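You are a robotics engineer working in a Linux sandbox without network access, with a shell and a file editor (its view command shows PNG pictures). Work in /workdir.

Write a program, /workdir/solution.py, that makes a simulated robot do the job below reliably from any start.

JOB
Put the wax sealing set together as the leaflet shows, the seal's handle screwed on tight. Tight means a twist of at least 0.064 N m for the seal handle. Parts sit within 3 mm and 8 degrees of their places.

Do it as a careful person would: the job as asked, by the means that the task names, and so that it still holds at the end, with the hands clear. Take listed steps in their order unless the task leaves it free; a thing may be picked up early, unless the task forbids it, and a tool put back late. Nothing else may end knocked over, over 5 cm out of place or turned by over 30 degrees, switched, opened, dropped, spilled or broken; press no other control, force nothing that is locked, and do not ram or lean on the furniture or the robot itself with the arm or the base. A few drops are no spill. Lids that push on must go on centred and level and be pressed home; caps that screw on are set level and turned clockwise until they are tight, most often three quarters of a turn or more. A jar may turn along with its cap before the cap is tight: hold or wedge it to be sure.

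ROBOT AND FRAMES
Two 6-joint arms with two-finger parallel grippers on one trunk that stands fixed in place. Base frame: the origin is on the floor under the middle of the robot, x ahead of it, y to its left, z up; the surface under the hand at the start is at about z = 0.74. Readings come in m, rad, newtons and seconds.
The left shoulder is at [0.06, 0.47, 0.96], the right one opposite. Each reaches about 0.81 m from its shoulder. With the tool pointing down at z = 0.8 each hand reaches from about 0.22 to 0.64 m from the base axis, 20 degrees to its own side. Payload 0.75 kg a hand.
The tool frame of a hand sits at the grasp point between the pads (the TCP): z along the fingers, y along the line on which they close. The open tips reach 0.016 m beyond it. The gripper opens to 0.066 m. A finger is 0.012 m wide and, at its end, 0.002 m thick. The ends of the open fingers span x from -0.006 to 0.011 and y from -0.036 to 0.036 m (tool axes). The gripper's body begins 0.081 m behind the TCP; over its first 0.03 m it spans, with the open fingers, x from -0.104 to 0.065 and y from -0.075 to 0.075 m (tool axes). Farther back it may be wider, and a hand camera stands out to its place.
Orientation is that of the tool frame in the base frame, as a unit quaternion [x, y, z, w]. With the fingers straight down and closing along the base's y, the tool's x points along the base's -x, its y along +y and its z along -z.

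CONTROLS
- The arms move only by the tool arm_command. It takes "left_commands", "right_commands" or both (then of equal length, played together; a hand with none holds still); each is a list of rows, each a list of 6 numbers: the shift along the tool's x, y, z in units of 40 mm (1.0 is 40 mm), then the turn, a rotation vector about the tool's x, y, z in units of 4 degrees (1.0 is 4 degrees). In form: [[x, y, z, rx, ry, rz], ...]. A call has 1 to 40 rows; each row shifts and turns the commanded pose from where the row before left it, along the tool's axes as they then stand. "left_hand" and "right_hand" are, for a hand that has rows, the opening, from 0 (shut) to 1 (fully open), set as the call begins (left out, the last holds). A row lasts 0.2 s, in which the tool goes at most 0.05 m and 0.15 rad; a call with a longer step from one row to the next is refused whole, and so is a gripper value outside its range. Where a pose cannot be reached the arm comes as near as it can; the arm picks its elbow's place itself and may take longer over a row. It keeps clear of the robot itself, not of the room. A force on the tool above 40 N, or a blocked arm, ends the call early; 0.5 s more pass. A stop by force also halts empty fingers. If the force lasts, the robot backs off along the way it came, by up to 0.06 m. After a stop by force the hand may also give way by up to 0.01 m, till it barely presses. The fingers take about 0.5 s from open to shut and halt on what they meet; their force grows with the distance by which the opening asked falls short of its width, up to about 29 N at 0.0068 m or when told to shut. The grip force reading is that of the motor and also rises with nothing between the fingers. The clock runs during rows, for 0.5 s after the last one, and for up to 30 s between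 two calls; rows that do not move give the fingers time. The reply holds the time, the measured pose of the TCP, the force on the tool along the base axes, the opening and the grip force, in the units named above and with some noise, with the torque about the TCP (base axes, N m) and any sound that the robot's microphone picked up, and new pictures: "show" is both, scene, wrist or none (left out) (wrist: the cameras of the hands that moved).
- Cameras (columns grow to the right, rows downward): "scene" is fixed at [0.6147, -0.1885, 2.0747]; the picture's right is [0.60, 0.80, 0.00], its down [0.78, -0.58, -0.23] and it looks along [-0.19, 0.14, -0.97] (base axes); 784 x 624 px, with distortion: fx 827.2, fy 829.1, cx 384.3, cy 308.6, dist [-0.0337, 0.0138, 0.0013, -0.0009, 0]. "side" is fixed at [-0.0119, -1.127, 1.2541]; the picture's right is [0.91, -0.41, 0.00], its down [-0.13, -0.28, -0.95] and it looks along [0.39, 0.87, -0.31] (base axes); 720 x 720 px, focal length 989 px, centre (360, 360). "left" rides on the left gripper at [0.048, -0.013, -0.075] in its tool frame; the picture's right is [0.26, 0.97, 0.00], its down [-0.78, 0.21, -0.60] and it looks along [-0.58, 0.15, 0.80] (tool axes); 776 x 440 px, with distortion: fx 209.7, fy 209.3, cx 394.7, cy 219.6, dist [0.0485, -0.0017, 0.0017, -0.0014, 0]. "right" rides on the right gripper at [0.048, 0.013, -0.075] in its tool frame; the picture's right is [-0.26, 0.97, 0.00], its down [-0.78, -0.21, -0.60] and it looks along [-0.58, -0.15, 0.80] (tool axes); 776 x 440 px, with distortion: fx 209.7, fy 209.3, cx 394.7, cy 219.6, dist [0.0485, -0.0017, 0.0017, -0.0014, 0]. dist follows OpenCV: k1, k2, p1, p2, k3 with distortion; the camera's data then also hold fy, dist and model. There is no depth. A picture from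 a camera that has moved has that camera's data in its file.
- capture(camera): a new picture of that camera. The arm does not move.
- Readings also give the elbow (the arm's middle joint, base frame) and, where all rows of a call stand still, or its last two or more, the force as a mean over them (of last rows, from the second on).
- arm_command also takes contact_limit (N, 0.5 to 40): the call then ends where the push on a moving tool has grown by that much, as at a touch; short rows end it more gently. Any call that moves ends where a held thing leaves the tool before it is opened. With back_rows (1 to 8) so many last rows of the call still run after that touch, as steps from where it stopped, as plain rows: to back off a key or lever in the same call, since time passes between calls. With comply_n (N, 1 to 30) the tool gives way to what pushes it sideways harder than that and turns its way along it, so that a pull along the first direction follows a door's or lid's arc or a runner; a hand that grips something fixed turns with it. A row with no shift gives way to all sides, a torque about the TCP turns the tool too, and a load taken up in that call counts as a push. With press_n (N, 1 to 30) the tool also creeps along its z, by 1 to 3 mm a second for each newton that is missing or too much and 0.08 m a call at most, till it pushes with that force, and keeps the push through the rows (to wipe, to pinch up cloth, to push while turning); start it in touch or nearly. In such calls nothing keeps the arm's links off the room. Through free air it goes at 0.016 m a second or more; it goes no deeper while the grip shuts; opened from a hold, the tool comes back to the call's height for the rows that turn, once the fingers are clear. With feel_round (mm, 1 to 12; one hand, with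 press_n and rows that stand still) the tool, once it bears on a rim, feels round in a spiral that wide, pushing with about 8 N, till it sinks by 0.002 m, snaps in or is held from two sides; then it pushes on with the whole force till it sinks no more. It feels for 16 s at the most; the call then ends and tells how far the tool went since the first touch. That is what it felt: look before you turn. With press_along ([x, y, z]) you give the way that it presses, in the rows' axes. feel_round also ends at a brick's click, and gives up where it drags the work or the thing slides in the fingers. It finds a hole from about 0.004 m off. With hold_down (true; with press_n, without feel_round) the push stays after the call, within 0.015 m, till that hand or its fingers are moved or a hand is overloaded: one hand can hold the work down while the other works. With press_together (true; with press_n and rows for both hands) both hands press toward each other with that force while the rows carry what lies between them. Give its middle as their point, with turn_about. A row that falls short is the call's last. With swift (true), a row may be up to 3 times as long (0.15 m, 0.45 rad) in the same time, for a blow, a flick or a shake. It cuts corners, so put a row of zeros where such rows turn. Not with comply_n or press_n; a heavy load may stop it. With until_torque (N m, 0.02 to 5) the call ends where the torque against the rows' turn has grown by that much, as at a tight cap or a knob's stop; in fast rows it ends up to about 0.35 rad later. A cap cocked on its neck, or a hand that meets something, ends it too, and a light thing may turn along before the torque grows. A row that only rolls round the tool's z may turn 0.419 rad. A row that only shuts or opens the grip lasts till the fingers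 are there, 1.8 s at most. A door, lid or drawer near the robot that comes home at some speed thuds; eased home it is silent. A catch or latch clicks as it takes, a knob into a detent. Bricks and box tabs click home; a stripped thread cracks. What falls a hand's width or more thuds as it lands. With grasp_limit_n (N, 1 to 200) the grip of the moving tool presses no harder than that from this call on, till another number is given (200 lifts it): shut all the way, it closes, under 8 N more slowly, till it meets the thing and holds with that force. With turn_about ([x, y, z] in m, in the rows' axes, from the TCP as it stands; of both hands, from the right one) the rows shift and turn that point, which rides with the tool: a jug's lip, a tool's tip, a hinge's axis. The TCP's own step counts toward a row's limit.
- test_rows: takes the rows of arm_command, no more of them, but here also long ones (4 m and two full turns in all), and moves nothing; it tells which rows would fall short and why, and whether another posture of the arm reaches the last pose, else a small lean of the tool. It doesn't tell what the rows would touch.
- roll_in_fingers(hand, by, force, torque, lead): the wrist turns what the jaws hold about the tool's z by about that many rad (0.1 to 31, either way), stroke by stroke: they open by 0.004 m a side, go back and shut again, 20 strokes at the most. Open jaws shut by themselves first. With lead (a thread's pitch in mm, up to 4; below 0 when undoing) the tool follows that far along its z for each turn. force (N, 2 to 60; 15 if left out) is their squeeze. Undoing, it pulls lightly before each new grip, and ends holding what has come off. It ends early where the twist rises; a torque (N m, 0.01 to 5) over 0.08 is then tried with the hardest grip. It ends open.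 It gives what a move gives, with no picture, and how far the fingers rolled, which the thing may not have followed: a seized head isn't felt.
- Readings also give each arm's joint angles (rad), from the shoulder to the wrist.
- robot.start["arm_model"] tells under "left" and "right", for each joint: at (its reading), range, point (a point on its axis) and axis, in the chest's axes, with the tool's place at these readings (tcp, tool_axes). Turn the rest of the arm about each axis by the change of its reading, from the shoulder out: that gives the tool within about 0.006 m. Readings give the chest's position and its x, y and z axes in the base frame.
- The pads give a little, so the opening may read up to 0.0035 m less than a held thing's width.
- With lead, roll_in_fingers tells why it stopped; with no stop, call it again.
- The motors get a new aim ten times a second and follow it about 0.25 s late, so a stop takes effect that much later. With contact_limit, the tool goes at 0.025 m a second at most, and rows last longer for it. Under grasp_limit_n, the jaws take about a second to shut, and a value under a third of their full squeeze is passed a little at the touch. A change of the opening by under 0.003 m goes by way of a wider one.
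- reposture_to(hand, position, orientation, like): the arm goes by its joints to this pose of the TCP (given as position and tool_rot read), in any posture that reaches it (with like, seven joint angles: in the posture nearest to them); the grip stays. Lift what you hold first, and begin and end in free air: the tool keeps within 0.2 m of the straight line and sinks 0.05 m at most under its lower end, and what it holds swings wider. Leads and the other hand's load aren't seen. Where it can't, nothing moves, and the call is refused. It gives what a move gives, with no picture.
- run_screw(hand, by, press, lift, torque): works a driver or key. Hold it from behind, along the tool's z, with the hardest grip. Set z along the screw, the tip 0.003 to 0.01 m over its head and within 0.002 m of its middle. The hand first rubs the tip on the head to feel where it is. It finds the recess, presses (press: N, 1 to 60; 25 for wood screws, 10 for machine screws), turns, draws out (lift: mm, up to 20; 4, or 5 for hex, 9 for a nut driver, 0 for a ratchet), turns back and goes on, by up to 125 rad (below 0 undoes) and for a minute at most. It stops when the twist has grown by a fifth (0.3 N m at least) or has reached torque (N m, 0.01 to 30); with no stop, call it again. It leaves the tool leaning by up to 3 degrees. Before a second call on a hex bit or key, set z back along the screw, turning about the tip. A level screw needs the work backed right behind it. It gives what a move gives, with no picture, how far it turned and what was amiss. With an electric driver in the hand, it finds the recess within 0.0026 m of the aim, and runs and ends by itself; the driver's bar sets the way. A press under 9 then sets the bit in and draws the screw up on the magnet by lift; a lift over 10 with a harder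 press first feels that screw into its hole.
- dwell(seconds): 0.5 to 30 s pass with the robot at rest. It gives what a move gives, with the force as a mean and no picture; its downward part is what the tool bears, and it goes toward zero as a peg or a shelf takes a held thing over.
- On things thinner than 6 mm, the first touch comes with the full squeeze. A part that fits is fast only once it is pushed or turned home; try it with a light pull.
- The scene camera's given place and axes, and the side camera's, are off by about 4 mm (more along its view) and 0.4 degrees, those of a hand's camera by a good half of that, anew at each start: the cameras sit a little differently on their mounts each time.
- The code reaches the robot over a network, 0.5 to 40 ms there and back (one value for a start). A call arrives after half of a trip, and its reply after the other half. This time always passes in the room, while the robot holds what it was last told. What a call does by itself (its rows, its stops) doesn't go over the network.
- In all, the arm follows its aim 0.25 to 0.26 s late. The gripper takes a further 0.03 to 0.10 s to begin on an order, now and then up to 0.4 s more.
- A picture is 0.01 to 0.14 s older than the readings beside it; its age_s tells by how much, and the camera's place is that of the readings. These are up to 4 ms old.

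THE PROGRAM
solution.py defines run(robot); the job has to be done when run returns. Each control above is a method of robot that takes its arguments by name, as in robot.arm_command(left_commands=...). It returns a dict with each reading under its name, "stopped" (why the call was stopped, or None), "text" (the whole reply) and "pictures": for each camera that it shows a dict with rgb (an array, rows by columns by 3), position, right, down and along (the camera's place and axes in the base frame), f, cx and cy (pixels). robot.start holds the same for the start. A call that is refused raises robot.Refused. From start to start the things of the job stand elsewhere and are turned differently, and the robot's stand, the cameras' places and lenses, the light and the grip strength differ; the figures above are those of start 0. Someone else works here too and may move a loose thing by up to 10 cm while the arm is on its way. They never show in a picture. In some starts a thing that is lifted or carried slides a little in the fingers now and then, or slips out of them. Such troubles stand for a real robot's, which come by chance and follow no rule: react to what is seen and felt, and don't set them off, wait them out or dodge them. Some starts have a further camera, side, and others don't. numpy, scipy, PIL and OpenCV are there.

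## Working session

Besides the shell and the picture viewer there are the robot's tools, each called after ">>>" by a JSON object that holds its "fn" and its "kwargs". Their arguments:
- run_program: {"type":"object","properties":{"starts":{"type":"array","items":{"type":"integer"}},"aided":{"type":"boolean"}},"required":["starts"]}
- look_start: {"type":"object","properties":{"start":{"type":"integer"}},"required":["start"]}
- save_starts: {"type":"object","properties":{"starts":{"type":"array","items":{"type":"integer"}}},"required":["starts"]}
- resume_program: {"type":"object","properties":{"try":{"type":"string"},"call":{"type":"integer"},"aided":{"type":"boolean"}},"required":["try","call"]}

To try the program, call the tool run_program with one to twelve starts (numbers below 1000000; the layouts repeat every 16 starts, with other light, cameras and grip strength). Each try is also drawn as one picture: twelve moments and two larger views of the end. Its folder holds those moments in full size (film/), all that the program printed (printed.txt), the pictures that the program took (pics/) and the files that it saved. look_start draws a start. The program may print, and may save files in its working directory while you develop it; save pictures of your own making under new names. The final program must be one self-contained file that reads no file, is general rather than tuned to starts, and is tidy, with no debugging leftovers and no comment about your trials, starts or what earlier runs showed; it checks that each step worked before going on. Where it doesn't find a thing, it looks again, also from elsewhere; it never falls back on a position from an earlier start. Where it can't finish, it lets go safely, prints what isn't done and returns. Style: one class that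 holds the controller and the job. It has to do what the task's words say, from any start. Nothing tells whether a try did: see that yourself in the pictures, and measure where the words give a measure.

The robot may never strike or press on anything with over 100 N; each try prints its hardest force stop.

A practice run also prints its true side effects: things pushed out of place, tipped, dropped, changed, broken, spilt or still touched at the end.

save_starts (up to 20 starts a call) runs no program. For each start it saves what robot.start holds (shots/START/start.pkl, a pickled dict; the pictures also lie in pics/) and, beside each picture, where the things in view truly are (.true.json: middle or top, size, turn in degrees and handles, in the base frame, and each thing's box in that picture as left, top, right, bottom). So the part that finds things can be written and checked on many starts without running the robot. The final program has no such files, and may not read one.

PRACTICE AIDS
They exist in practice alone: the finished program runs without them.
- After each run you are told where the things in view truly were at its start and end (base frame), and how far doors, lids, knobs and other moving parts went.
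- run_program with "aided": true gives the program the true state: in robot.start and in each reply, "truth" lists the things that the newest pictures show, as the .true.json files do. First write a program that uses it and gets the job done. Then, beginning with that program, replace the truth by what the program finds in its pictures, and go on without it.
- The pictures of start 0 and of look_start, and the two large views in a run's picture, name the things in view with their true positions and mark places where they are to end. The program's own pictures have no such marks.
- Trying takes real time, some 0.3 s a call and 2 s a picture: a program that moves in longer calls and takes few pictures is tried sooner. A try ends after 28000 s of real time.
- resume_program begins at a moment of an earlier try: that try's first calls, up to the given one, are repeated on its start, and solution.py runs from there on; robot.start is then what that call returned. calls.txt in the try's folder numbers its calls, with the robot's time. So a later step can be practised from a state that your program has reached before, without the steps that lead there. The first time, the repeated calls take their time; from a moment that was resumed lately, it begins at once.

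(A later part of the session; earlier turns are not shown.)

```bash
cd /workdir && cat src/a_geo.py src/a_scene.py
```

```text
"""Puts the wax sealing set together: tealight, pillars, ring, spoon, seal head, seal handle.

The program keeps one belief (an extended Kalman filter) about the arms' joint errors, the cameras'
mounts and the pose of every part. Each picture corrects it by matching the parts' edges, and every
grasp and every placing is steered by that belief and checked in a new picture.
"""
from itertools import product
from types import SimpleNamespace

import cv2
import numpy as np
from scipy.optimize import linprog
from scipy.spatial import cKDTree
from scipy.spatial.transform import Rotation

MM, DEG = 1e-3, np.pi / 180
UP = np.array([0.0, 0.0, 1.0])
TABLE, LEAFLET_LEAN = 0.74, 26 * DEG


# ------------------------------------------------------------------ rigid motions

def rot(vector):
    return cv2.Rodrigues(np.array(vector, float))[0]


def rotvec(matrix):
    return Rotation.from_matrix(matrix).as_rotvec()


def pose(position=(0, 0, 0), axes=None):
    T = np.eye(4)
    T[:3, 3] = position
    if axes is not None:
        T[:3, :3] = axes
    return T


def flat(x, y, z, yaw=0.0):
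    return pose((x, y, z), rot((0, 0, yaw)))


def inv(T):
    return pose(-T[:3, :3].T @ T[:3, 3], T[:3, :3].T)


def apply(T, points):
    return np.asarray(points, float) @ T[:3, :3].T + T[:3, 3]


def nudge(T, step):
    """T shifted by step[:3] and turned about its own origin by step[3:], both in the outer axes."""
    return pose(T[:3, 3] + step[:3], rot(step[3:]) @ T[:3, :3])


def gap(A, B):
    """The step that nudges A to B."""
    return np.r_[B[:3, 3] - A[:3, 3], rotvec(B[:3, :3] @ A[:3, :3].T)]


def raised(T, height):
    return pose(T[:3, 3] + height * UP, T[:3, :3])


def yaw_of(T):
    return np.arctan2(T[1, 0], T[0, 0])


def tilt_of(T):
    return np.arccos(np.clip(T[..., 2, 2], -1, 1))


def wrap(angle, period=2 * np.pi):
    return (angle + period / 2) % period - period / 2


def norm(v):
    return np.linalg.norm(v, axis=-1)


def unit(v):
    return v / np.maximum(norm(v), 1e-12)[..., None]


def heading(angle):
    return np.stack([np.cos(angle), np.sin(angle), np.zeros_like(angle, float)], -1)


def circle(radius, height, count=8):
    return radius * heading((np.arange(count) + 0.5) * 2 * np.pi / count) + height * UP


def lever(point):
    """Turns a small motion given at the origin into the same motion given at point."""
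    A = np.eye(6)
    A[:3, 3:] = np.cross(point, np.eye(3))
    return A


def spread(shift, turn):
    """Variances of a pose from its doubt in mm and degrees (one number or three for each)."""
    return np.diag(np.r_[np.ones(3) * shift * MM, np.ones(3) * turn * DEG] ** 2)


# ------------------------------------------------------------------ solids and their edges

def edge_rows(points, tangents, one, other, sharp):
    """Edge samples as rows of point, tangent, the normals of the two faces, and whether they form a crease."""
    return np.stack(np.broadcast_arrays(points, tangents, one, other, np.full(3, float(sharp))), 1)


def lathe(profile, at=(0, 0, 0), axes=None, hole=False, bands=(), unseen=()):
    """A solid of revolution, or a round hole, from (radius, height) pairs in mm, bottom first."""
    r, z = np.array(profile, float).T * MM
    frame = pose(np.array(at) * MM, axes)
    back = inv(frame)
    walls = unit(np.c_[np.diff(z), -np.diff(r)]) * (-1 if hole else 1)
    faces = np.vstack([[0, 1 if hole else -1], walls, [0, 1]])
    rims = [np.zeros((0, 5, 3))]
    for i in set(range(len(r))) - set(unseen):
        out = heading(np.linspace(0, 2 * np.pi, max(16, int(2 * np.pi * r[i] / MM)), endpoint=False))
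        one, other = ((m[0] * out + m[1] * UP) @ frame[:3, :3].T for m in faces[i:i + 2])
        rims.append(edge_rows(apply(frame, r[i] * out + z[i] * UP), np.cross(UP, out) @ frame[:3, :3].T,
                              one, other, faces[i] @ faces[i + 1] < 0.75 or i in bands))
    heights = np.zeros(0) if hole else np.arange(z[0] + MM / 2, z[-1], MM)
    radii, slopes = np.interp(heights, z, r), walls[np.searchsorted(z, heights) - 1]

    def depth(points):
        p = apply(back, points)
        side = np.interp(p[..., 2], z, r) - np.hypot(p[..., 0], p[..., 1])
        return np.minimum(np.minimum(side, z[-1] - p[..., 2] + hole), p[..., 2] - z[0])

    def flanks(eye):
        eye = apply(back, eye)
        cosine = (radii - slopes[:, 1] / slopes[:, 0] * (eye[2] - heights)) / (np.hypot(*eye[:2]) + 1e-9)
        stride = max(1, int(0.6 * norm(eye) / (np.hypot(*eye[:2]) + MM)))
        for side in (-1, 1):
            out = heading(np.arctan2(eye[1], eye[0]) + side * np.arccos(np.clip(cosine, -1, 1)))
            rows = np.stack([radii[:, None] * out + heights[:, None] * UP - back[:3, 3],
                             slopes[:, :1] * UP - slopes[:, 1:] * out, out], 1)
            yield rows[np.abs(cosine) < 0.97][::stride] @ frame[:3, :3].T

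    sides = [apply(frame, circle(radius, height)) for radius, height in zip(radii[4::7], heights[4::7])]
    return SimpleNamespace(hole=hole, depth=depth, rims=np.concatenate(rims), flanks=flanks, sides=sides)


def slab(size, at=(0, 0, 0), radius=0.0, hole=False):
    """A box, or a pocket, with its upright edges rounded; sizes in mm, at is the middle of its base."""
    half, height, at, radius = np.array(size[:2]) / 2 * MM, size[2] * MM, np.array(at) * MM, radius * MM
    arc = np.linspace(0, np.pi / 2, 7) if radius else [0.0]
    corners = np.array([at + np.r_[(half - radius) * sign, 0] + radius * heading(a + k * np.pi / 2)
                        for k, sign in enumerate([(1, 1), (-1, 1), (-1, -1), (1, -1)]) for a in arc])
    sides = np.roll(corners, -1, 0) - corners
    walls = unit(np.cross(sides, UP)) * (-1 if hole else 1)

    def line(start, along, one, other, sharp=True):
        count = max(1, round(norm(along) / MM))
        return edge_rows(start + (np.arange(count)[:, None] + 0.5) / count * along, unit(along), one, other, sharp)

    rims = [line(c, s, w, UP if hole else -UP) for c, s, w in zip(corners, sides, walls)]
    rims += [line(c + height * UP, s, w, UP) for c, s, w in zip(corners, sides, walls)]
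    if not hole:
        rims += [line(c, height * UP, walls[i], walls[i - 1], not radius) for i, c in enumerate(corners)]

    def depth(points):
        p = points - at
        x, y = (np.abs(p[..., k]) - half[k] + radius for k in (0, 1))
        side = radius - np.hypot(np.maximum(x, 0), np.maximum(y, 0)) - np.minimum(np.maximum(x, y), 0)
        return np.minimum(np.minimum(side, height - p[..., 2] + hole), p[..., 2])

    return SimpleNamespace(hole=hole, depth=depth, rims=np.concatenate(rims), flanks=lambda eye: (), sides=[])


def shape(*pieces):
    """Solids less holes, with the box round them all and points on their skin."""
    rims = np.concatenate([piece.rims for piece in pieces])
    body = SimpleNamespace(pieces=pieces, rims=rims, low=rims[:, 0].min(0) - MM, high=rims[:, 0].max(0) + MM)
    top = np.array(list(product(*(np.arange(body.low[k], body.high[k], 5 * MM) for k in (0, 1)), [body.high[2] - MM])))
    sides = [points for piece in pieces for points in piece.sides]
    body.skin = np.concatenate([rims[::4, 0], top[depth_in(body, top) > -0.5 * MM], *sides])
    return body


def depth_in(body, points):
    """About how far the points lie inside a shape; below 0 outside."""
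    depth = np.max([piece.depth(points) for piece in body.pieces if not piece.hole], 0)
    for piece in body.pieces:
        if piece.hole:
            depth = np.minimum(depth, -piece.depth(points))
    return depth


def hidden_by(body, points, eye):
    """Which points a shape hides from eye (all in the shape's frame)."""
    ray = unit(eye - points) + 1e-9
    a, b = (body.low - points) / ray, (body.high - points) / ray
    near = np.maximum(np.minimum(a, b).max(1), 0.3 * MM)
    far = np.minimum(np.maximum(a, b).min(1), norm(eye - points))
    hidden = far > near
    if hidden.any():
        t = near[hidden, None] + (far - near)[hidden, None] * np.linspace(0, 1, 20) ** 1.5
        hidden[hidden] = (depth_in(body, points[hidden, None] + t[..., None] * ray[hidden, None]) > 0.12 * MM).any(1)
    return hidden


# ------------------------------------------------------------------ the arms

SIDES, OTHER = {"left": 1, "right": -1}, {"left": "right", "right": "left"}
# The links (m) and the joints' ranges (rad), from the shoulder out.
UPPER_ARM, FOREARM, HAND = np.array([0.05955, 0, 0.3]), 0.3, 0.1997
LOW, HIGH = np.array([-2.9, -1.75, 0.55, -2.9, 0.2, -2.9]), np.array([2.9, 1.18, 3.0, 2.9, 2.1, 2.9])
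STRETCHED = LOW[2] - 0.05
# How the soft joints stay behind their aim (rad; the stiffness in N m / rad).
SAG, FRICTION = np.array([0, -16, 7, 0, -7, 0]) * 1e-3, np.array([1.5, 19, 2.5, 1, 1.5, 1.5]) * 1e-3
STIFFNESS, MOST_LAG = np.array([43, 265, 227, 20, 70, 10]), np.array([35, 60, 90, 35, 70, 35]) * 1e-3
# The hand in the tool's frame: fingertip, camera, sections of a finger, boxes round the body, edges in view.
JAW, TIP = 0.066, np.array([2.8, 0, 16.5]) * MM
MOUNTS = {"left": pose(np.array([47.7, -12.6, -75.2]) * MM, rot(np.array([-31.15, -23.96, 72.42]) * DEG)),
          "right": pose(np.array([47.7, 12.6, -75.2]) * MM, rot(np.array([-25.65, -33.38, 100.8]) * DEG))}
FINGER = np.array([[(7.7, 0, 16.6), (7.7, 2.6, 16.5), (-2, 2.6, 16.5), (-2, 0, 16.6)],
                   [(17.6, 4.5, -32), (17.6, 23, -32), (-19.5, 23, -32), (-19.5, 4.8, -32)],
                   [(23, 5, -42), (24, 28, -42), (-23, 28, -42), (-23, 5.8, -42)],
                   [(24, 6, -72), (24, 34, -72), (-30, 34, -60), (-30, 7, -60)]]) * MM
HOUSING = np.array([list(product(x, y, z)) for x, y, z in [
    ((-30, 30), (-75, 75), (-130, -72)), ((30, 65), (-36, 36), (-120, -72)), ((-112, -30), (-32, 32), (-145, -81))]]) * MM
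FINGER_EDGES = np.array([[(7.95, 3.2, 15), (13.6, 14.8, -12.6)], [(-3, 0.33, 13.9), (-21.7, 5.4, -38.3)]]) * MM


def shoulder(hand):
    return np.array([0.06, 0.47 * SIDES[hand], 0.96])


def forward(hand, q):
    """The tool's pose at these joint angles, a point on each joint's axis, and the axes."""
    roll, pitch = -SIDES[hand] * UP, np.array([0.0, 1.0, 0.0])
    links = (0 * UP, UPPER_ARM, FOREARM * UP, 0 * UP, 0 * UP, HAND * UP)
    R, p, points, axes = np.eye(3), shoulder(hand), [], []
    for axis, angle, link in zip((roll, pitch, pitch, roll, pitch, roll), q, links):
        points.append(p)
        axes.append(R @ axis)
        R = R @ rot(axis * angle)
        p = p + R @ link
    return pose(p, R), np.array(points), np.array(axes)


def jacobian(hand, q, point):
    """How the tool moves at a point (base frame) with each joint."""
    _, points, axes = forward(hand, q)
    return np.c_[np.cross(axes, point - points), axes].T


def backward(hand, T):
    """The joint angles for poses of the tool, elbow up; the arm is stretched where it falls short."""
    x, y, z = np.moveaxis(T[..., :3, 3] - HAND * T[..., :3, 2] - shoulder(hand), -1, 0)
    upper, crank = norm(UPPER_ARM), np.arctan2(UPPER_ARM[0], UPPER_ARM[2])
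    bend = np.arccos(np.clip((x * x + y * y + z * z - upper ** 2 - FOREARM ** 2) / (2 * upper * FOREARM), -1, 1))
    swing = np.arctan2(y, x)
    lift = np.arctan2(np.hypot(x, y), z) - np.arctan2(FOREARM * np.sin(bend), upper + FOREARM * np.cos(bend))
    out, sine, cosine = heading(swing), np.sin(lift + bend)[..., None], np.cos(lift + bend)[..., None]
    M = np.stack([cosine * out - sine * UP, np.cross(UP, out), sine * out + cosine * UP], -2) @ T[..., :3, :3]
    s = -SIDES[hand]
    return np.stack([s * swing, lift - crank, bend + crank, s * np.arctan2(M[..., 1, 2], M[..., 0, 2]),
                     tilt_of(M), s * np.arctan2(M[..., 2, 1], -M[..., 2, 0])], -1)


def bearing(hand, point):
    """The azimuth of a point as seen from a shoulder."""
    return np.arctan2(*(point - shoulder(hand))[1::-1])


def pointing(tip, azimuth, lean):
    """The tool's pose with the fingertips at tip, leaning toward azimuth, closing along a level line."""
    R = rot((0, 0, azimuth)) @ rot((0, np.pi - lean, 0))
    return pose(np.asarray(tip) - R @ TIP, R)


def both_fingers(points, width):
    """Points of one finger, given from its inner face, on both fingers at this opening."""
    return np.array([(points + [0, width / 2, 0]) * [1, side, 1] for side in (1, -1)])


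def depth_in_hand(points, width):
    """About how far points (tool frame) lie inside the hand; below 0 outside."""
    x, y, z = points[:, 0], np.abs(points[:, 1]) - width / 2, points[:, 2]
    front, back, inner, outer = (np.interp(-z, -FINGER[:, 0, 2], FINGER[:, corner, axis])
                                 for corner, axis in ((0, 0), (2, 0), (0, 1), (1, 1)))
    depths = [np.min([front - x, x - back, y - inner, 0.9 * (outer - y), FINGER[0, 0, 2] - z], 0)]
    return np.max(depths + [np.minimum(points - box[0], box[-1] - points).min(1) for box in HOUSING], 0)


# ------------------------------------------------------------------ the parts

# Places on the board, and the holes round the stove's middle (mm).
STOVE, POCKET = np.array([-36, 0, 0]), np.array([54, 0, 0])
HOLES = 31 * heading(np.array([90, 210, 330]) * DEG)
RACK_HOLES = np.array([pose((x * MM, 0, 4.7 * MM)) for x in (-69, -23, 23, 69)])
PILLARS = ("pillar 1", "pillar 2", "pillar 3")
RODS = (*PILLARS, "handle")
SHAPES = {
    "board": shape(slab((170, 92, 14), radius=10.3), lathe([(19.6, 11.3), (19.6, 14)], STOVE, hole=True),
                   slab((25, 25, 3.6), POCKET + 10.4 * UP, hole=True),
                   *(lathe([(4, 6), (4, 14)], STOVE + at, hole=True, unseen=[0]) for at in HOLES)),
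    "rack": shape(slab((180, 50, 11.7))),
    "tealight": shape(lathe([(18.7, 0), (18.7, 15)])),
    **dict.fromkeys(PILLARS, shape(lathe([(2.9, 0), (3.9, 1.8), (3.9, 7)], unseen=[2]), lathe([(6, 7), (6, 49)]),
                                   lathe([(3.9, 49), (3.9, 54.2), (2.9, 56)], unseen=[0]))),
    "ring": shape(lathe([(42, 0), (42, 9.7)]), lathe([(17, 0), (17, 9.7)], hole=True),
                  *(lathe([(4.4, 0), (4.4, 9.7)], at, hole=True) for at in HOLES)),
    "spoon": shape(lathe([(20.9, -1.8), (20.9, 0)]), lathe([(10, -14), (16, -1.8)], unseen=[1]),
                   lathe([(14.8, -1), (14.8, 0)], hole=True, unseen=[0]), slab((24.5, 5.7, 1.8), (32.9, 0, -1.8)),
                   lathe([(3.5, 0), (5.7, 7), (5.7, 55.3)], (44.9, 0, 0.3), rot((0, 88 * DEG, 0)))),
    "head": shape(slab((23.8, 23.8, 12)), lathe([(2, 12), (2, 20.6)], unseen=[0])),
    "handle": shape(lathe([(7, 0), (7, 13.3), (6.3, 23.5), (11.6, 41.2), (11.85, 56.7), (8.9, 63.8)], bands=[1])),
}


def grips(pinch, width, azimuths=range(0, 360, 15), aside=(0,), rolls=(0,), above=0.0, cost=0.0):
    """Ways to take a part (mm, degrees), each as the tool's pose on it, the part's width there and a cost.

    pinch: where the fingertips take it; azimuths, aside, rolls: how the hand may face, stand off and roll
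    about the part's x axis; above: how far over the tips the fingers bear on it.
    """
    ways = []
    for off, azimuth, lean, roll in product(aside, np.array(azimuths) * DEG, np.arange(0, 71, 5) * DEG, rolls):
< truncated lines 325-407 >
..., 3))).astype(np.int32))
    cv2.fillConvexPoly(view.masked, hull, 1)
    cv2.polylines(view.masked, [hull], True, 1, 2 * margin + 1)


def outline(view, body, T, others=()):
    """The edges that the view shows of a shape at T (camera frame), as rows of point, tangent, outward."""
    eye = inv(T)[:3, 3]
    stride = max(1, round(2.4 * norm(eye - (body.low + body.high) / 2) / view.focal[0] / MM))
    rims = body.rims[::stride]
    one, other = (((eye - rims[:, 0]) * rims[:, k]).sum(1) > 0 for k in (2, 3))
    border = one != other
    edge = border | (one & other & (rims[:, 4, 0] > 0))
    rows = np.stack([rims[:, 0], rims[:, 1], (rims[:, 2] + rims[:, 3]) * border[:, None]], 1)[edge]
    rows = np.concatenate([rows] + [f[::stride] for piece in body.pieces for f in piece.flanks(eye)])
    seen = apply(T, rows[:, 0])
    rows = rows[(seen[:, 2] > 0.02) & shows(view, project(view, seen))]
    for blocker, U in [(body, T), *others]:
        back = inv(U)
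        rows = rows[~hidden_by(blocker, apply(back @ T, rows[:, 0]), back[:3, 3])]
    if len(rows) < 2:
        return rows
    pixels, normals = edge_pixels(view, T, rows)
    a, b = cKDTree(pixels).query_pairs(3.2, output_type="ndarray").T
    aside = np.abs(((pixels[a] - pixels[b]) * normals[a]).sum(1))
    behind = np.abs(((rows[a, 0] - rows[b, 0]) * unit(eye - rows[a, 0])).sum(1))
    twins = (np.abs((normals[a] * normals[b]).sum(1)) > 0.9) & ((aside > 0.6) | (behind > 2 * stride * MM))
    blurred = np.r_[a[twins], b[twins]]
    return np.delete(rows, blurred[norm(rows[blurred, 2]) == 0], 0)


def edge_pixels(view, T, rows):
    """Where edge rows fall in the picture, and their normals there, pointing out of the shape."""
    pixels, ahead, out = (project(view, apply(T, rows[:, 0] + step * 1e-4)) for step in (0, rows[:, 1], rows[:, 2]))
    normals = unit(ahead - pixels)[:, ::-1] * [1, -1]
    return pixels, normals * np.where(((out - pixels) * normals).sum(1) < 0, -1, 1)[:, None]


def find_edges(view, pixels, normals, reach):
    """For each pixel the offset of the likeliest edge along its normal, and that edge's strength."""
    offsets = np.arange(-reach - 1, reach + 1.01, 0.5)
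    profile = 0
    for side in (-0.7, 0.7):
        at = (pixels + side * normals[:, ::-1] * [1, -1])[:, None] + normals[:, None] * offsets[:, None]
        profile = profile + cv2.remap(view.tones, at.astype(np.float32), None, cv2.INTER_CUBIC,
                                      borderMode=cv2.BORDER_REPLICATE) / 2
    scale = 2 * np.sqrt(np.maximum(profile.mean(1, keepdims=True), 0) + 8)
    strength = norm((profile[:, 2:] - profile[:, :-2]) / scale)
    middle = strength[:, 1:-1]
    peak = (middle >= strength[:, :-2]) & (middle > strength[:, 2:])
    best = (peak * np.sqrt(middle) * np.exp(-0.5 * (offsets[2:-2] / (0.6 * reach)) ** 2)).argmax(1)
    index = np.arange(len(pixels))
    a, b, c = (strength[index, best + k] for k in range(3))
    between = np.clip(0.25 * (c - a) / np.maximum(2 * b - a - c, 1e-6), -0.25, 0.25)
    return offsets[best + 2] + between, b * peak[index, best]


def edge_maps(view, blur):
    """How much each pixel looks like an edge, as a vector at twice the angle of the edge's normal."""
    if not view.maps:
        roots = np.sqrt(view.tones + 8)
        dx, dy = cv2.Sobel(roots, -1, 1, 0, scale=1 / 8), cv2.Sobel(roots, -1, 0, 1, scale=1 / 8)
        xx, xy, yy = (cv2.transform(a * b, np.ones((1, 3))) for a, b in ((dx, dx), (dx, dy), (dy, dy)))
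        strength = np.sqrt(xx + yy) + 1e-6
        gain = strength / (strength + 0.35) / (cv2.magnitude(xx - yy, 2 * xy) + 1e-6)
        gain *= np.minimum(strength / cv2.dilate(strength, np.ones((3, 3))), 1) ** 2 * (view.masked == 0)
        view.maps[0] = np.dstack([(xx - yy) * gain, 2 * xy * gain])
    if blur not in view.maps:
        view.maps[blur] = cv2.GaussianBlur(view.maps[0], (0, 0), blur) * (1 + blur)
    return view.maps[blur]


def edge_scores(view, poses, rows, blur):
    """How well the edge rows fit the picture at each of many poses (camera frame)."""
    turn, shift = poses[:, :3, :3].transpose(0, 2, 1), poses[:, None, :3, 3]
    pixels = project(view, rows[:, 0] @ turn + shift)
    x, y = np.moveaxis(unit(project(view, (rows[:, 0] + 1e-4 * rows[:, 1]) @ turn + shift) - pixels), -1, 0)
    found = cv2.remap(edge_maps(view, blur), pixels.astype(np.float32), None, cv2.INTER_LINEAR)
    return np.maximum(found[..., 0] * (y * y - x * x) - found[..., 1] * 2 * x * y, -0.05).mean(1)


def nudged_poses(T, steps):
    poses = np.tile(T, (len(steps), 1, 1))
    poses[:, :3, :3] = Rotation.from_rotvec(steps[:, 3:]).as_matrix() @ T[:3, :3]
    poses[:, :3, 3] += steps[:, :3]
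    return poses


def search_edges(view, T, rows, doubt, pixels, rng):
    """The step from T, drawn by its doubt (that many pixels wide), at which the edge rows fit best."""
    rows = rows[::max(1, len(rows) // 70)]
    root = np.linalg.cholesky(doubt)
    best, width, count = np.zeros((1, 6)), 1.2, int(np.clip(250 * pixels, 400, 3000))
    while True:
        draws = np.r_[best, best[rng.integers(len(best), size=count)] + width * rng.normal(size=(count, 6))]
        blur = int(np.clip(round(width * pixels / 3), 1, 3))
        scores = edge_scores(view, nudged_poses(T, draws @ root.T), rows, blur) - 0.002 * (draws ** 2).sum(1)
        best = draws[np.argsort(-scores)[:12]]
        if width * pixels < 1.0:
            return root @ best[0]
        width, count = width * 0.45, max(400, count * 2 // 3)


def pixel_slopes(view, T, rows, normals):
    """How far each edge row moves along its normal in the picture for a step of T."""
    points = apply(T, rows[:, 0])
    slopes = np.column_stack([((project(view, points + step) - project(view, points)) * normals).sum(1) / 1e-5
                              for step in np.eye(3) * 1e-5])
    return np.c_[slopes, np.cross(points - T[:3, 3], slopes)]


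def fit_edges(view, T, rows, doubt, step):
    """Refines the step from T; gives it, the picture's information on it, and the share of edges found."""
    prior = np.zeros((7, 7))
    prior[:6, :6], prior[6, 6] = np.linalg.inv(doubt), 1 / 0.25 ** 2
    guess, border = np.r_[step, 0.0], norm(rows[:, 2]) > 0
    for reach in (3, 2, 1.5):
        U = nudge(T, guess[:6])
        pixels, normals = edge_pixels(view, U, rows)
        slopes = np.c_[pixel_slopes(view, U, rows, normals), border]
        offsets, strength = find_edges(view, pixels, normals, reach)
        wanted = offsets + slopes[:, :6] @ guess[:6]
        trust = np.clip(strength / 0.25 - 0.6, 0, 1) / (0.3 ** 2 * max(2, len(rows) / 40))
        for _ in range(3):
            misses = wanted - slopes @ guess
            weights = trust / (1 + (misses / (reach / 3)) ** 2) ** 2
            information = slopes.T @ (slopes * weights[:, None])
            guess = np.linalg.solve(information + prior, slopes.T @ (weights * wanted))
    swell = information[:6, 6]
    return (guess[:6], information[:6, :6] - np.outer(swell, swell) / (information[6, 6] + prior[6, 6]),
            np.mean((np.abs(misses) < 0.8) & (strength > 0.25)))


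def locate(view, T, rows, doubt, rng):
    """Finds edge rows near the pose T (camera frame): the pose, the information on it, the share of edges."""
    doubt = doubt + spread(0.1, 0.1)
    slopes = pixel_slopes(view, T, rows, edge_pixels(view, T, rows)[1])
    pixels = np.sqrt(np.mean((slopes @ doubt * slopes).sum(1)))
    step = search_edges(view, T, rows, doubt, pixels, rng) if pixels > 0.9 else np.zeros(6)
    step, information, share = fit_edges(view, T, rows, doubt, step)
    return SimpleNamespace(pose=nudge(T, step), information=information, share=share)


# ------------------------------------------------------------------ the table from above

# The picture from above: a pixel's size, its far left corner on the table, its columns and rows.
GRAIN, CORNER, EXTENT = 1.5 * MM, np.array([0.78, 0.48]), (640, 380)
DARK_WOOD, LIGHT_WOOD = [(0.22, -0.13, -0.5, 0.1, 0.09, 0.35)], [(0.19, -0.28, 0.08, 0.09, 0.1, 0.25)]
WHITE = [(0.01, -0.03, 0.4, 0.08, 0.12, 0.17)]
RED = [(0.5, -0.1, -0.55, 0.15, 0.15, 0.4), (0.85, -0.08, -1.1, 0.25, 0.15, 0.45)]
BRASS = [(0.25, -1.0, -0.1, 0.15, 0.3, 0.55), (0.08, -0.35, 0.1, 0.07, 0.15, 0.45), *WHITE]
BARE = [(0, 0, -0.15, 0.06, 0.06, 0.4)]


def looks(tint, patches, period, *rests, gaps=()):
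    """How a thing shows from above: its colour at these points, after what turn it looks the same, how it lies.

    A tint lists log(red / green), log(blue / green) and log(green) against the table, then their tolerances.
    A rest is a height and a pitch (mm, degrees). Gaps are points at which it has another colour.
    """
    poses = [pose((0, 0, z * MM), rot((0, pitch * DEG, 0))) for z, pitch in rests]
    return SimpleNamespace(tint=np.array(tint), patches=np.array(patches) * MM, gaps=np.reshape(gaps, (-1, 3)) * MM,
                           period=period * DEG, rests=poses)


LOOKS = {
    "board": looks(DARK_WOOD, list(product((15, 30, 75), (-35, -22, 22, 35), [14])), 360, (0, 0),
                   gaps=STOVE + circle(10, 12)),
    "rack": looks(LIGHT_WOOD, list(product((-84, -46, 0, 46, 84), (-18, 18), [11.7])), 180, (0, 0)),
    "ring": looks(DARK_WOOD, circle(23, 9.7), 120, (0, 0), gaps=HOLES + 8 * UP),
    "spoon": looks(RED, circle(6, -5), 360, (15, 6.6)),
    "tealight": looks(WHITE, circle(11, 15), 0, (0, 0)),
    "handle": looks(RED, circle(5, 52), 0, (0, 0), (7, 83.5)),
    "head": looks(BRASS, circle(8, 12), 90, (0, 0)),
    **dict.fromkeys(PILLARS, looks(BRASS, list(product([0], (-3.7, 0, 3.7), range(12, 45, 8))), 0, (6, 90), (0, 0))),
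}


def on_table(column, row):
    return np.stack(np.broadcast_arrays(CORNER[0] - GRAIN * row, CORNER[1] - GRAIN * column, TABLE), -1)


def lifted(points, eye, height):
    """Where the rays from eye to these points pass that high over the table."""
    return eye + (points - eye) * (1 - height / (eye[2] - TABLE))


def overhead(view, T):
    """The view of a camera at T, redrawn as if it looked straight down, with its colours against the table's."""
    points = on_table(*np.meshgrid(*map(np.arange, EXTENT)))
    source = project(view, apply(inv(T), points)).astype(np.float32)
    cy, cx = (CORNER - T[:2, 3]) / GRAIN
    top = make_view(dict(rgb=cv2.remap(view.rgb, source, None, cv2.INTER_CUBIC), position=T[:3, 3], cx=cx, cy=cy,
                         right=(0, -1, 0), down=(-1, 0, 0), along=(0, 0, -1), f=(T[2, 3] - TABLE) / GRAIN))
    top.masked[~shows(view, source)] = 1
    colours = np.log(top.tones + 8) @ np.array([[1, 0, 0], [-1, -1, 1], [0, 1, 0]], np.float32)
    middle = (np.abs(points[..., :2] - (0.47, 0)) < (0.12, 0.3)).all(-1) & (top.masked == 0)
    top.colours = colours - np.median(colours[middle], 0)
    return top


def tinted(colours, tint):
    """How well colours fit a tint, from 0 to 1."""
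    return np.max([np.exp(-0.5 * (((colours - t[:3]) / t[3:]) ** 2).sum(-1)) for t in np.array(tint, np.float32)], 0)


def likely_places(top, name, rest, farthest):
    """The poses on the table, up to so far ahead, at which a thing resting that way best fits the view from above."""
    look, eye, body = LOOKS[name], top.given[:3, 3], SHAPES[name]
    period = look.period if tilt_of(rest) < 0.5 else 2 * np.pi
    anchor = apply(rest, look.patches.mean(0))
    centred = pose(anchor * [-1, -1, 0]) @ rest
    reach = norm(apply(centred, body.skin)[:, :2]).max()
    half = int(reach / GRAIN / (1 - 0.07 / (eye[2] - TABLE))) + 16
    layers = [np.maximum(edge_maps(top, 1) @ np.float32(way[:2]), -0.05) for way in circle(1, 0, 12)]
    colour = tinted(top.colours, look.tint)
    layers = np.pad(layers + [0.4 * colour, -0.2 * cv2.blur(colour, (3, 3))], ((0, 0), (half, half), (half, half)))
    unmasked = SimpleNamespace(**{**vars(top), "masked": 0 * top.masked})
    best, yaws = np.zeros((2, *EXTENT[::-1]), np.float32)
    for yaw in np.linspace(0, period, int(period * reach / (3 * GRAIN)) + 1, endpoint=False):
        T = inv(top.given) @ flat(*np.clip(eye[:2], (0.4, -0.1), (0.5, 0.1)), TABLE, yaw) @ centred
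        rows = outline(unmasked, body, T)
        pixels, normals = edge_pixels(top, T, rows[::len(rows) // 150 + 1])
        ways = np.floor(np.arctan2(*normals.T[::-1]) / np.pi * 12).astype(int) % 12
        patches, gaps = (project(top, apply(T, points)) for points in (look.patches, look.gaps))
        score = np.zeros_like(best)
        for at, kinds in ((pixels, ways), (patches, [12] * len(patches)), (gaps, [13] * len(gaps))):
            at = np.clip(np.rint(at - project(top, apply(T, look.patches.mean(0)))).astype(int) + half, 0, 2 * half)
            for k, (x, y) in zip(kinds, at):
                cv2.scaleAdd(layers[k, y:y + EXTENT[1], x:x + EXTENT[0]], 1 / len(at), score, score)
        yaws[score > best], best = yaw, np.maximum(best, score)
    best[:int((CORNER[0] - farthest) / GRAIN)] = 0
    peaks = np.argwhere((best == cv2.dilate(best, np.ones((15, 15)))) & (best > 0.3))
    for row, column in peaks[np.argsort(-best[tuple(peaks.T)])[:15]]:
        yield flat(*lifted(on_table(column, row), eye, anchor[2])[:2], TABLE, yaws[row, column]) @ centred


def standing_places(view, back, name, centre, farthest):
    """The poses near centre at which a tall round thing, standing on the table, best fits a view (back: its frame)."""
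    steps = np.arange(-0.12, 0.12, MM)
    points = np.r_[centre[:2], TABLE] + np.stack(np.broadcast_arrays(steps[:, None], steps, 0), -1).reshape(-1, 3)
    facing = np.arctan2(*(points - inv(back)[:3, 3]).T[1::-1])
    poses = nudged_poses(pose(), np.c_[points, facing[:, None] * UP])
    plain = shows(view, project(view, apply(back, points + 0.03 * UP))) & (points[:, 0] < farthest)
    rows = outline(view, SHAPES[name], back @ poses[np.argmin(norm(points[:, :2] - centre[:2]) + ~plain)])
    if len(rows) >= 12:
        scores = [edge_scores(view, back @ some, rows[::len(rows) // 60 + 1], 1) for some in np.array_split(poses, 4)]
        scores = (plain * np.concatenate(scores)).reshape(len(steps), -1)
        peaks = np.flatnonzero((scores == cv2.dilate(scores, np.ones((7, 7)))) & (scores > 0.1))
        yield from poses[peaks[np.argsort(-scores.flat[peaks])[:20]]]


def leaflet_foot(top, board):
    """How far ahead the leaflet stands: the first long edge across the table behind the board."""
    far, y = apply(board, SHAPES["board"].skin)[:, 0].max(), np.linspace(-0.17, 0.17, 110)
    feet, slants = np.arange(far + 0.008, far + 0.16, GRAIN), np.linspace(-0.1, 0.1, 21)
    x = feet[:, None, None] + slants[:, None] * y
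    pixels = np.stack(np.broadcast_arrays(CORNER[1] - board[1, 3] - y, CORNER[0] - x), -1) / GRAIN
    pixels = pixels.reshape(-1, len(y), 2).astype(np.float32)
    level = -cv2.remap(edge_maps(top, 1)[..., 0], pixels, None, cv2.INTER_LINEAR)
    lines = level.mean(1).reshape(x.shape[:2]).max(1)
    return feet[np.argmax(lines > max(0.2, 0.5 * lines.max()))]
```

```bash
cd /workdir && cat src/a_geo.py src/a_scene.py | sed -n 322,410p; cat src/b_belief.py
```

```text
    """
    ways = []
    for off, azimuth, lean, roll in product(aside, np.array(azimuths) * DEG, np.arange(0, 71, 5) * DEG, rolls):
        tip = pinch + rot((0, 0, azimuth)) @ (above * np.tan(lean), off, 2 * np.sin(2 * lean))
        ways.append((pose(axes=rot((roll * DEG, 0, 0))) @ pointing(tip * MM, azimuth, lean), width * MM, cost))
    return ways


def side_grips(heights, width):
    """Ways to take a rod that lies with its x axis down: at these heights, at any slant, the hand either way round."""
    return [(flat(0, 0, height * MM, roll * DEG) @ pointing((2.5 * MM, 0, 0), 0, slant * DEG) @ pose(TIP)
             @ flat(0, 0, 0, turn) @ pose(-TIP), width * MM, 1.0)
            for height, roll, slant, turn in product(heights, (-15, 0, 15), range(20, 161, 5), (0, np.pi))]


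def labellings(name, T):
    """The turns that leave a part at T as it is and suit its grips: a fallen rod gets its x axis down."""
    if name not in RODS or tilt_of(T) < 45 * DEG:
        return [pose()]
    roll = flat(0, 0, 0, np.arctan2(-T[2, 1], -T[2, 0]))
    return [roll, roll @ pose(56 * MM * UP, rot((np.pi, 0, 0)))][:1 + (name in PILLARS)]


def part(seat, turns, entry, ways, mark=0.0, short=0.0):
    """How a part is handled (mm, degrees).

    seat: its place on the board; turns: by how much it may be turned there; entry: how far over its seat
    it first meets the work; ways: its grips; mark: the point on its x axis by which it is steered; short: how
    far over its seat the lowering aims, so as not to press on the work.
    """
    seats = [flat(*np.array(seat[:3], float) * MM, (seat[3] + turn) * DEG) for turn in range(0, 360, turns)]
    grasps, widths, costs = map(np.array, zip(*ways))
    return SimpleNamespace(seats=np.array(seats), turns=turns * DEG, entry=entry * MM, short=short * MM,
                           mark=np.array([mark * MM, 0, 0]), grasps=grasps, widths=widths, costs=costs)


PARTS = {
    "tealight": part((-36, 0, 11.3, 0), 15, 2.7, grips((0, 0, 8), 37.5)),
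    **{name: part((*(STOVE + at)[:2], 7, 0), 15, 7, grips((0, 0, 30), 12) + side_grips((28, 39), 12))
       for name, at in zip(PILLARS, HOLES)},
    "ring": part((-36, 0, 56, 0), 120, 7, grips((0, 0, 4), 25, aside=(-29.5, 29.5), above=4)),
    "spoon": part((-36, 0, 67.5, -35), 360, 12, grips((62, 0, -2), 11.4, (0, 180), rolls=range(-30, 31, 10)), 30, 1.5),
    "head": part((54, 0, 10.4, 0), 90, 3.6, grips((0, 0, 7.5), 24, (0, 90, 180, 270)) + grips((0, 0, 14.5), 4, cost=0.8)),
    "handle": part((54, 0, 27.3, 0), 15, 3.7, grips((0, 0, 43), 23.5) + side_grips([47], 23.5)),
}
# How the spoon leans, seen from its seat, if it tips off the ring; what a part fits onto; what hides a part.
TIPPED_SPOON = pose(np.array([43, 0, 16]) * MM, rot((0, 53 * DEG, 0)))
UNDER = {"ring": PILLARS, "handle": ("head",)}
COVER = {**dict.fromkeys(("tealight", *PILLARS), "ring"), "head": "handle"}
RING_HOLES = np.concatenate([piece.rims[len(piece.rims) // 2:] for piece in SHAPES["ring"].pieces[2:]])
# Where the handle is gripped to turn it, the middle of the pads, and the handle's height when screwed home.
KNOB, PAD, HANDLE_HOME = np.array([0, 0, 52]) * MM, np.array([0, 0, 8]) * MM, 23.4 * MM


# ------------------------------------------------------------------ pictures

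def make_view(picture):
    """A picture with its lens, the place given for it, and an empty mask of what hides the room."""
    u, _, v = np.linalg.svd(np.column_stack([picture["right"], picture["down"], picture["along"]]))
    rgb = np.asarray(picture["rgb"])
    return SimpleNamespace(
        rgb=rgb, size=np.array(rgb.shape[1::-1]), given=pose(picture["position"], u @ v),
        focal=np.array([picture["f"], picture.get("fy", picture["f"])]),
        centre=np.array([picture["cx"], picture["cy"]]), dist=np.array(picture.get("dist", np.zeros(5)), float),
        tones=cv2.GaussianBlur(rgb.astype(np.float32), (0, 0), 0.6), masked=np.zeros(rgb.shape[:2], np.uint8),
        maps={})


def project(view, points):
    """Pixels of points given in the camera's frame."""
    z = np.maximum(points[..., 2], 1e-3)
    x, y = np.clip(points[..., 0] / z, -3, 3), np.clip(points[..., 1] / z, -3, 3)
    k1, k2, p1, p2, k3 = view.dist
    r = x * x + y * y
    gain = 1 + r * (k1 + r * (k2 + r * k3))
    return np.stack([x * gain + 2 * p1 * x * y + p2 * (r + 2 * x * x),
                     y * gain + 2 * p2 * x * y + p1 * (r + 2 * y * y)], -1) * view.focal + view.centre


def shows(view, pixels):
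    index = np.clip(np.rint(pixels), 0, view.size - 1).astype(int)
    return ((pixels > 3) & (pixels < view.size - 4)).all(-1) & (view.masked[index[..., 1], index[..., 0]] == 0)


def mask_hull(view, points, margin):
    hull = cv2.convexHull(np.rint(project(view, points.reshape(-1, 3))).astype(np.int32))
    cv2.fillConvexPoly(view.masked, hull, 1)
    cv2.polylines(view.masked, [hull], True, 1, 2 * margin + 1)



# ------------------------------------------------------------------ the controller and the job

# The belief has six numbers for each of these.
BLOCKS = [hand + suffix for hand in SIDES for suffix in (" joints", "", " camera")] + ["scene", *SHAPES]
SLOT = {name: slice(6 * i, 6 * i + 6) for i, name in enumerate(BLOCKS)}
# Doubts of a pose: of any fit, of a thing at rest, and after what may befall a part or a hand.
FIT_DOUBT, NO_DOUBT, RESTING = spread(0.1, 0.1), spread(0, 0), spread((2, 2, 0.1), (0.05, 0.05, 3))
SHIFTED, SLID = spread((4, 4, 0.3), (0.3, 0.3, 6)), spread((2.5, 0.3, 2.5), (1, 7, 1))
JOLTED, SWAYED = spread(3, 5), spread(3, 0.5)
# Shares of a thing's edges that a picture shows; a faint thing shows only so many of them at best.
ABSENT, FOUND, PLAIN, FAINT = 0.42, 0.55, 0.75, {"tealight": 0.8}
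# Room kept on the way, the fingers' play before a grasp and after it, and their opening between strokes (m).
CLEARANCE, PLAY, RELEASE, STROKE_OPENING = 0.016, 0.019, 0.014, 0.04
# Costs in planning: of a joint near its end, and of a pillar stood up on the bare table.
AWKWARD, WOBBLY = 20.0, 2.0
# The twist that counts as firm, twice what the job asks, and the wrist's own share of the reading (N m).
FIRM_TWIST, ROLL_FRICTION = 0.14, 0.03


class Assembler:
    """The controller and the job. A step that fails raises RuntimeError, and is tried again.

    The belief is a tree: local holds each thing's pose in the frame of its parent (a hand, the board, the rack,
    or None for the base), offset the errors of the joints' readings, and cov the doubt about them all.
    aim is what the joints are told, and lag and friction how far they stay behind it.
    """

    def __init__(self, robot):
        self.robot, self.reply = robot, robot.start
        self.rng = np.random.default_rng(0)
        self.local, self.parent = {}, {}
        self.cov = np.zeros((6 * len(BLOCKS),) * 2)
        self.offset = {hand: np.zeros(6) for hand in SIDES}
        self.joints = {hand: self.read_joints(hand) for hand in SIDES}
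        self.aim = {hand: self.joints[hand].copy() for hand in SIDES}
        self.lag = {hand: SAG.copy() for hand in SIDES}
        self.friction = {hand: FRICTION.copy() for hand in SIDES}
        self.way = {hand: np.zeros(6) for hand in SIDES}
        for hand in SIDES:
            self.suppose(hand, None, pose(), spread(1, 0.2))
            self.suppose(hand + " camera", hand, MOUNTS[hand], spread(2.3, 0.2))
            self.loosen(hand + " joints", np.diag(np.repeat([1.2, 2.8], 3) * DEG) ** 2)
        self.suppose("scene", None, make_view(robot.start["pictures"]["scene"]).given, spread((4, 4, 7), 0.4))
        self.calibrated, self.aligned = set(), set()
        self.lost, self.doubted, self.missed, self.left_at = set(SHAPES), set(), [], {}
        self.fumbles, self.turned, self.tight = 0, 0.0, False
        self.clutter, self.ground, self.leaflet = np.zeros((0, 3)), np.zeros((0, 3)), 0.59

    # -------------------------------------------------------------- the belief

    def suppose(self, name, parent, T, doubt):
        """Forgets what was known of a thing and takes it to be at T in its parent's frame."""
        self.local[name], self.parent[name] = T, parent
        self.cov[SLOT[name]] = self.cov[:, SLOT[name]] = 0
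        self.loosen(name, doubt)

    def loosen(self, name, doubt):
        self.cov[SLOT[name], SLOT[name]] += doubt

    def frame(self, name):
        """A thing's pose in the base frame, and how it moves (at the base's origin) with the belief."""
        J = np.zeros((6, len(self.cov)))
        if name is None:
            return pose(), J
        if name in SIDES:
            q = self.joints[name] + self.offset[name]
            outer, J[:, SLOT[name + " joints"]] = forward(name, q)[0], jacobian(name, q, np.zeros(3))
        else:
            outer, J = self.frame(self.parent[name])
        T = outer @ self.local[name]
        J[:, SLOT[name]] = lever(-T[:3, 3]) @ np.kron(np.eye(2), outer[:3, :3])
        return T, J

    def where(self, name):
        return self.frame(name)[0]

    def relative(self, name, other):
        """A thing's pose in another's frame, and how a step of it there follows from the belief."""
        (T, J), (U, K) = self.frame(name), self.frame(other)
        return inv(U) @ T, np.kron(np.eye(2), U[:3, :3].T) @ lever(T[:3, 3]) @ (J - K)

    def attach(self, name, parent):
        """From now on the thing moves with this parent."""
        change = np.eye(len(self.cov))
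        self.local[name], change[SLOT[name]] = self.relative(name, parent)
        self.parent[name], self.cov = parent, change @ self.cov @ change.T

    def relabel(self, name, turn):
        """Gives a part other axes, by a turn that leaves its shape as it is."""
        T, change = self.local[name], np.eye(len(self.cov))
        change[SLOT[name], SLOT[name]] = lever(T[:3, :3] @ turn[:3, 3])
        self.local[name], self.cov = T @ turn, change @ self.cov @ change.T

    def correct(self, name, other, found, information):
        """Takes in that a thing is at the pose found in another's frame, with that information."""
        total = np.zeros(len(self.cov))
        for _ in range(3):
            T, J = self.relative(name, other)
            gain = self.cov @ J.T
            doubt = J @ gain + FIT_DOUBT
            change = gain @ np.linalg.solve(doubt, gap(T, found) + J @ total) - total
            total += change
            for hand in SIDES:
                self.offset[hand] += change[SLOT[hand + " joints"]]
            for thing in self.local:
                self.local[thing] = nudge(self.local[thing], change[SLOT[thing]])
        self.cov -= gain @ np.linalg.solve(np.eye(6) + information @ doubt, information) @ gain.T
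        self.cov = (self.cov + self.cov.T) / 2

    def read_joints(self, hand):
        return backward(hand, pose(self.reply[hand + "_position"],
                                   Rotation.from_quat(self.reply[hand + "_tool_rot"]).as_matrix()))

    def width(self, hand):
        return self.reply[hand + "_grip_width"]

    def note_joints(self, hand, q):
        """The arm has gone to these readings; the farther it went, the less is known of its errors."""
        change = np.abs(q - self.joints[hand])
        self.joints[hand] = q
        self.loosen(hand + " joints", np.diag(np.minimum(change, 0.6)) * (0.15 * DEG) ** 2)
        kept = np.exp(-change @ [2, 2, 1, 0.5, 0.5, 0.3])
        self.cov[SLOT[hand]] *= kept
        self.cov[:, SLOT[hand]] *= kept
        self.local[hand] = nudge(pose(), kept * gap(pose(), self.local[hand]))
        self.loosen(hand, (1 - kept ** 2) * spread(1, 0.2) + spread(0.1, 0.02))

    # -------------------------------------------------------------- seeing

    def parts(self):
        return [name for name in SHAPES if name in self.local]

    def edges_of(self, view, name, T=None):
        """The edge rows that the view should show of a thing, where it is believed to be or at T."""
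        back = inv(self.where(view.camera))
        others = [(SHAPES[other], back @ self.where(other)) for other in self.parts() if other != name]
        return outline(view, SHAPES[name], back @ (self.where(name) if T is None else T), others)

    def measure(self, view, name, rows, extra=NO_DOUBT):
        """Fits a thing's edge rows to the picture, within the belief's doubt and an extra one (its or the hand's)."""
        T, J = self.relative(name, view.camera)
        loose = self.parent[view.camera] if extra is SWAYED else name
        fit = locate(view, T, rows, J @ self.cov @ J.T + J[:, SLOT[loose]] @ extra @ J[:, SLOT[loose]].T, self.rng)
        fit.loose, fit.extra, fit.share = loose, extra, fit.share / FAINT.get(name, 1)
        return fit

    def accept(self, view, name, fit):
        self.loosen(fit.loose, fit.extra)
        self.correct(name, view.camera, fit.pose, fit.information)

    def turn_ring(self, view):
        """Only its three small holes tell how the ring is turned, so all turns are tried."""
        T, turns = self.relative("ring", view.camera)[0], np.arange(-60, 60) * DEG
        scores = edge_scores(view, np.array([T @ flat(0, 0, 0, turn) for turn in turns]), RING_HOLES, 1)
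        if scores.max() > 1.15 * scores[np.abs(turns) < 2.5 * DEG].max() + 0.01:
            self.local["ring"] = self.local["ring"] @ flat(0, 0, 0, turns[scores.argmax()])

    def take_in(self, view, needed=()):
        """Matches every part that the view shows enough of, the plainest first; gives those found.

        A needed part that fits poorly is sought more widely. A part on the board that does not show is doubted.
        """
        counts = {name: len(self.edges_of(view, name)) for name in self.parts()}
        found = []
        for name in sorted(counts, key=counts.get, reverse=True):
            if counts[name] < 20 or len(rows := self.edges_of(view, name)) < 20:
                continue
            fit = self.measure(view, name, rows)
            moved, upset = SLID if self.parent[name] in SIDES else SHIFTED, JOLTED if name in PARTS else SWAYED
            searches = [(NO_DOUBT, PLAIN, FOUND), (moved, 0.9, 0.6), (upset, 0.7, 0.7), (5 * moved, 0.7, PLAIN)]
            for extra, below, least in searches:
                if name in needed and fit.share < below:
                    wider = self.measure(view, name, rows, extra)
                    fit = wider if wider.share > max(fit.share + 0.08, least) else fit
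            if fit.share >= (FOUND if name in needed else PLAIN):
                self.accept(view, name, fit)
                if name == "ring" and name in needed:
                    self.turn_ring(view)
                self.doubted.discard(name)
                found.append(name)
            elif fit.share < ABSENT and len(rows) > 50 and self.parent[name] == "board":
                self.doubted.add(name)
        return found

    def find_fingers(self, view, hand):
        """Finds how the camera sits on the hand from the fingers' edges."""
        ends = both_fingers(FINGER_EDGES, self.width(hand)).reshape(-1, 2, 3)
        rows = np.array([(a + t * (b - a), unit(b - a), 0 * a) for a, b in ends for t in np.linspace(0, 1, 20)])
        fit = self.measure(view, hand, rows)
        if fit.share >= PLAIN:
            self.accept(view, hand, fit)
            self.calibrated.add(hand)

    def capture(self, camera):
        """A new view, taken at rest: the scene camera's with the arms masked, or a hand's with its fingers masked."""
        self.take_reply(self.robot.dwell(seconds=0.5))
        view = make_view(self.robot.capture(camera=camera)["pictures"][camera])
        view.camera = camera + " camera" * (camera in SIDES)
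        if camera in SIDES:
            self.note_joints(camera, backward(camera, view.given @ inv(MOUNTS[camera])))
            if camera not in self.calibrated:
                self.find_fingers(view, camera)
            for finger in apply(inv(self.local[view.camera]), both_fingers(FINGER, self.width(camera))):
                for k in range(len(finger) - 1):
                    mask_hull(view, finger[k:k + 2], 3)
        for hand in SIDES if camera == "scene" else ():
            back, joints = inv(self.where(camera)), forward(hand, self.joints[hand])[1]
            for box in [*HOUSING, *both_fingers(FINGER, self.width(hand))]:
                mask_hull(view, apply(back @ self.where(hand), box), 7)
            for link in (joints[1:3], joints[2:4], np.array([joints[4], apply(self.where(hand), -0.13 * UP)])):
                mask_hull(view, apply(back, link), 42)
        return view

    def look(self, hand, *needed, wanted=()):
        """Takes a picture with a hand's camera into the belief; it has to show the needed parts."""
        if name := self.held(hand):
            if not self.holds(hand, name):
                raise RuntimeError(f"the {name} has slipped from the fingers")
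            self.loosen(name, spread(0.15, 0.3))
        found = self.take_in(self.capture(hand), {*needed, *wanted})
        if missing := set(needed) - set(found):
            raise self.loss("not where it should be", *missing)
        return found

    def loss(self, trouble, *names):
        """Counts these things as lost, notes where they were missed, and gives the error to raise."""
        self.lost.update(names)
        self.missed += [(name, apply(self.where(name), LOOKS[name].patches.mean(0))[:2]) for name in names]
        return RuntimeError(f"{trouble}: {', '.join(sorted(names))}")
```

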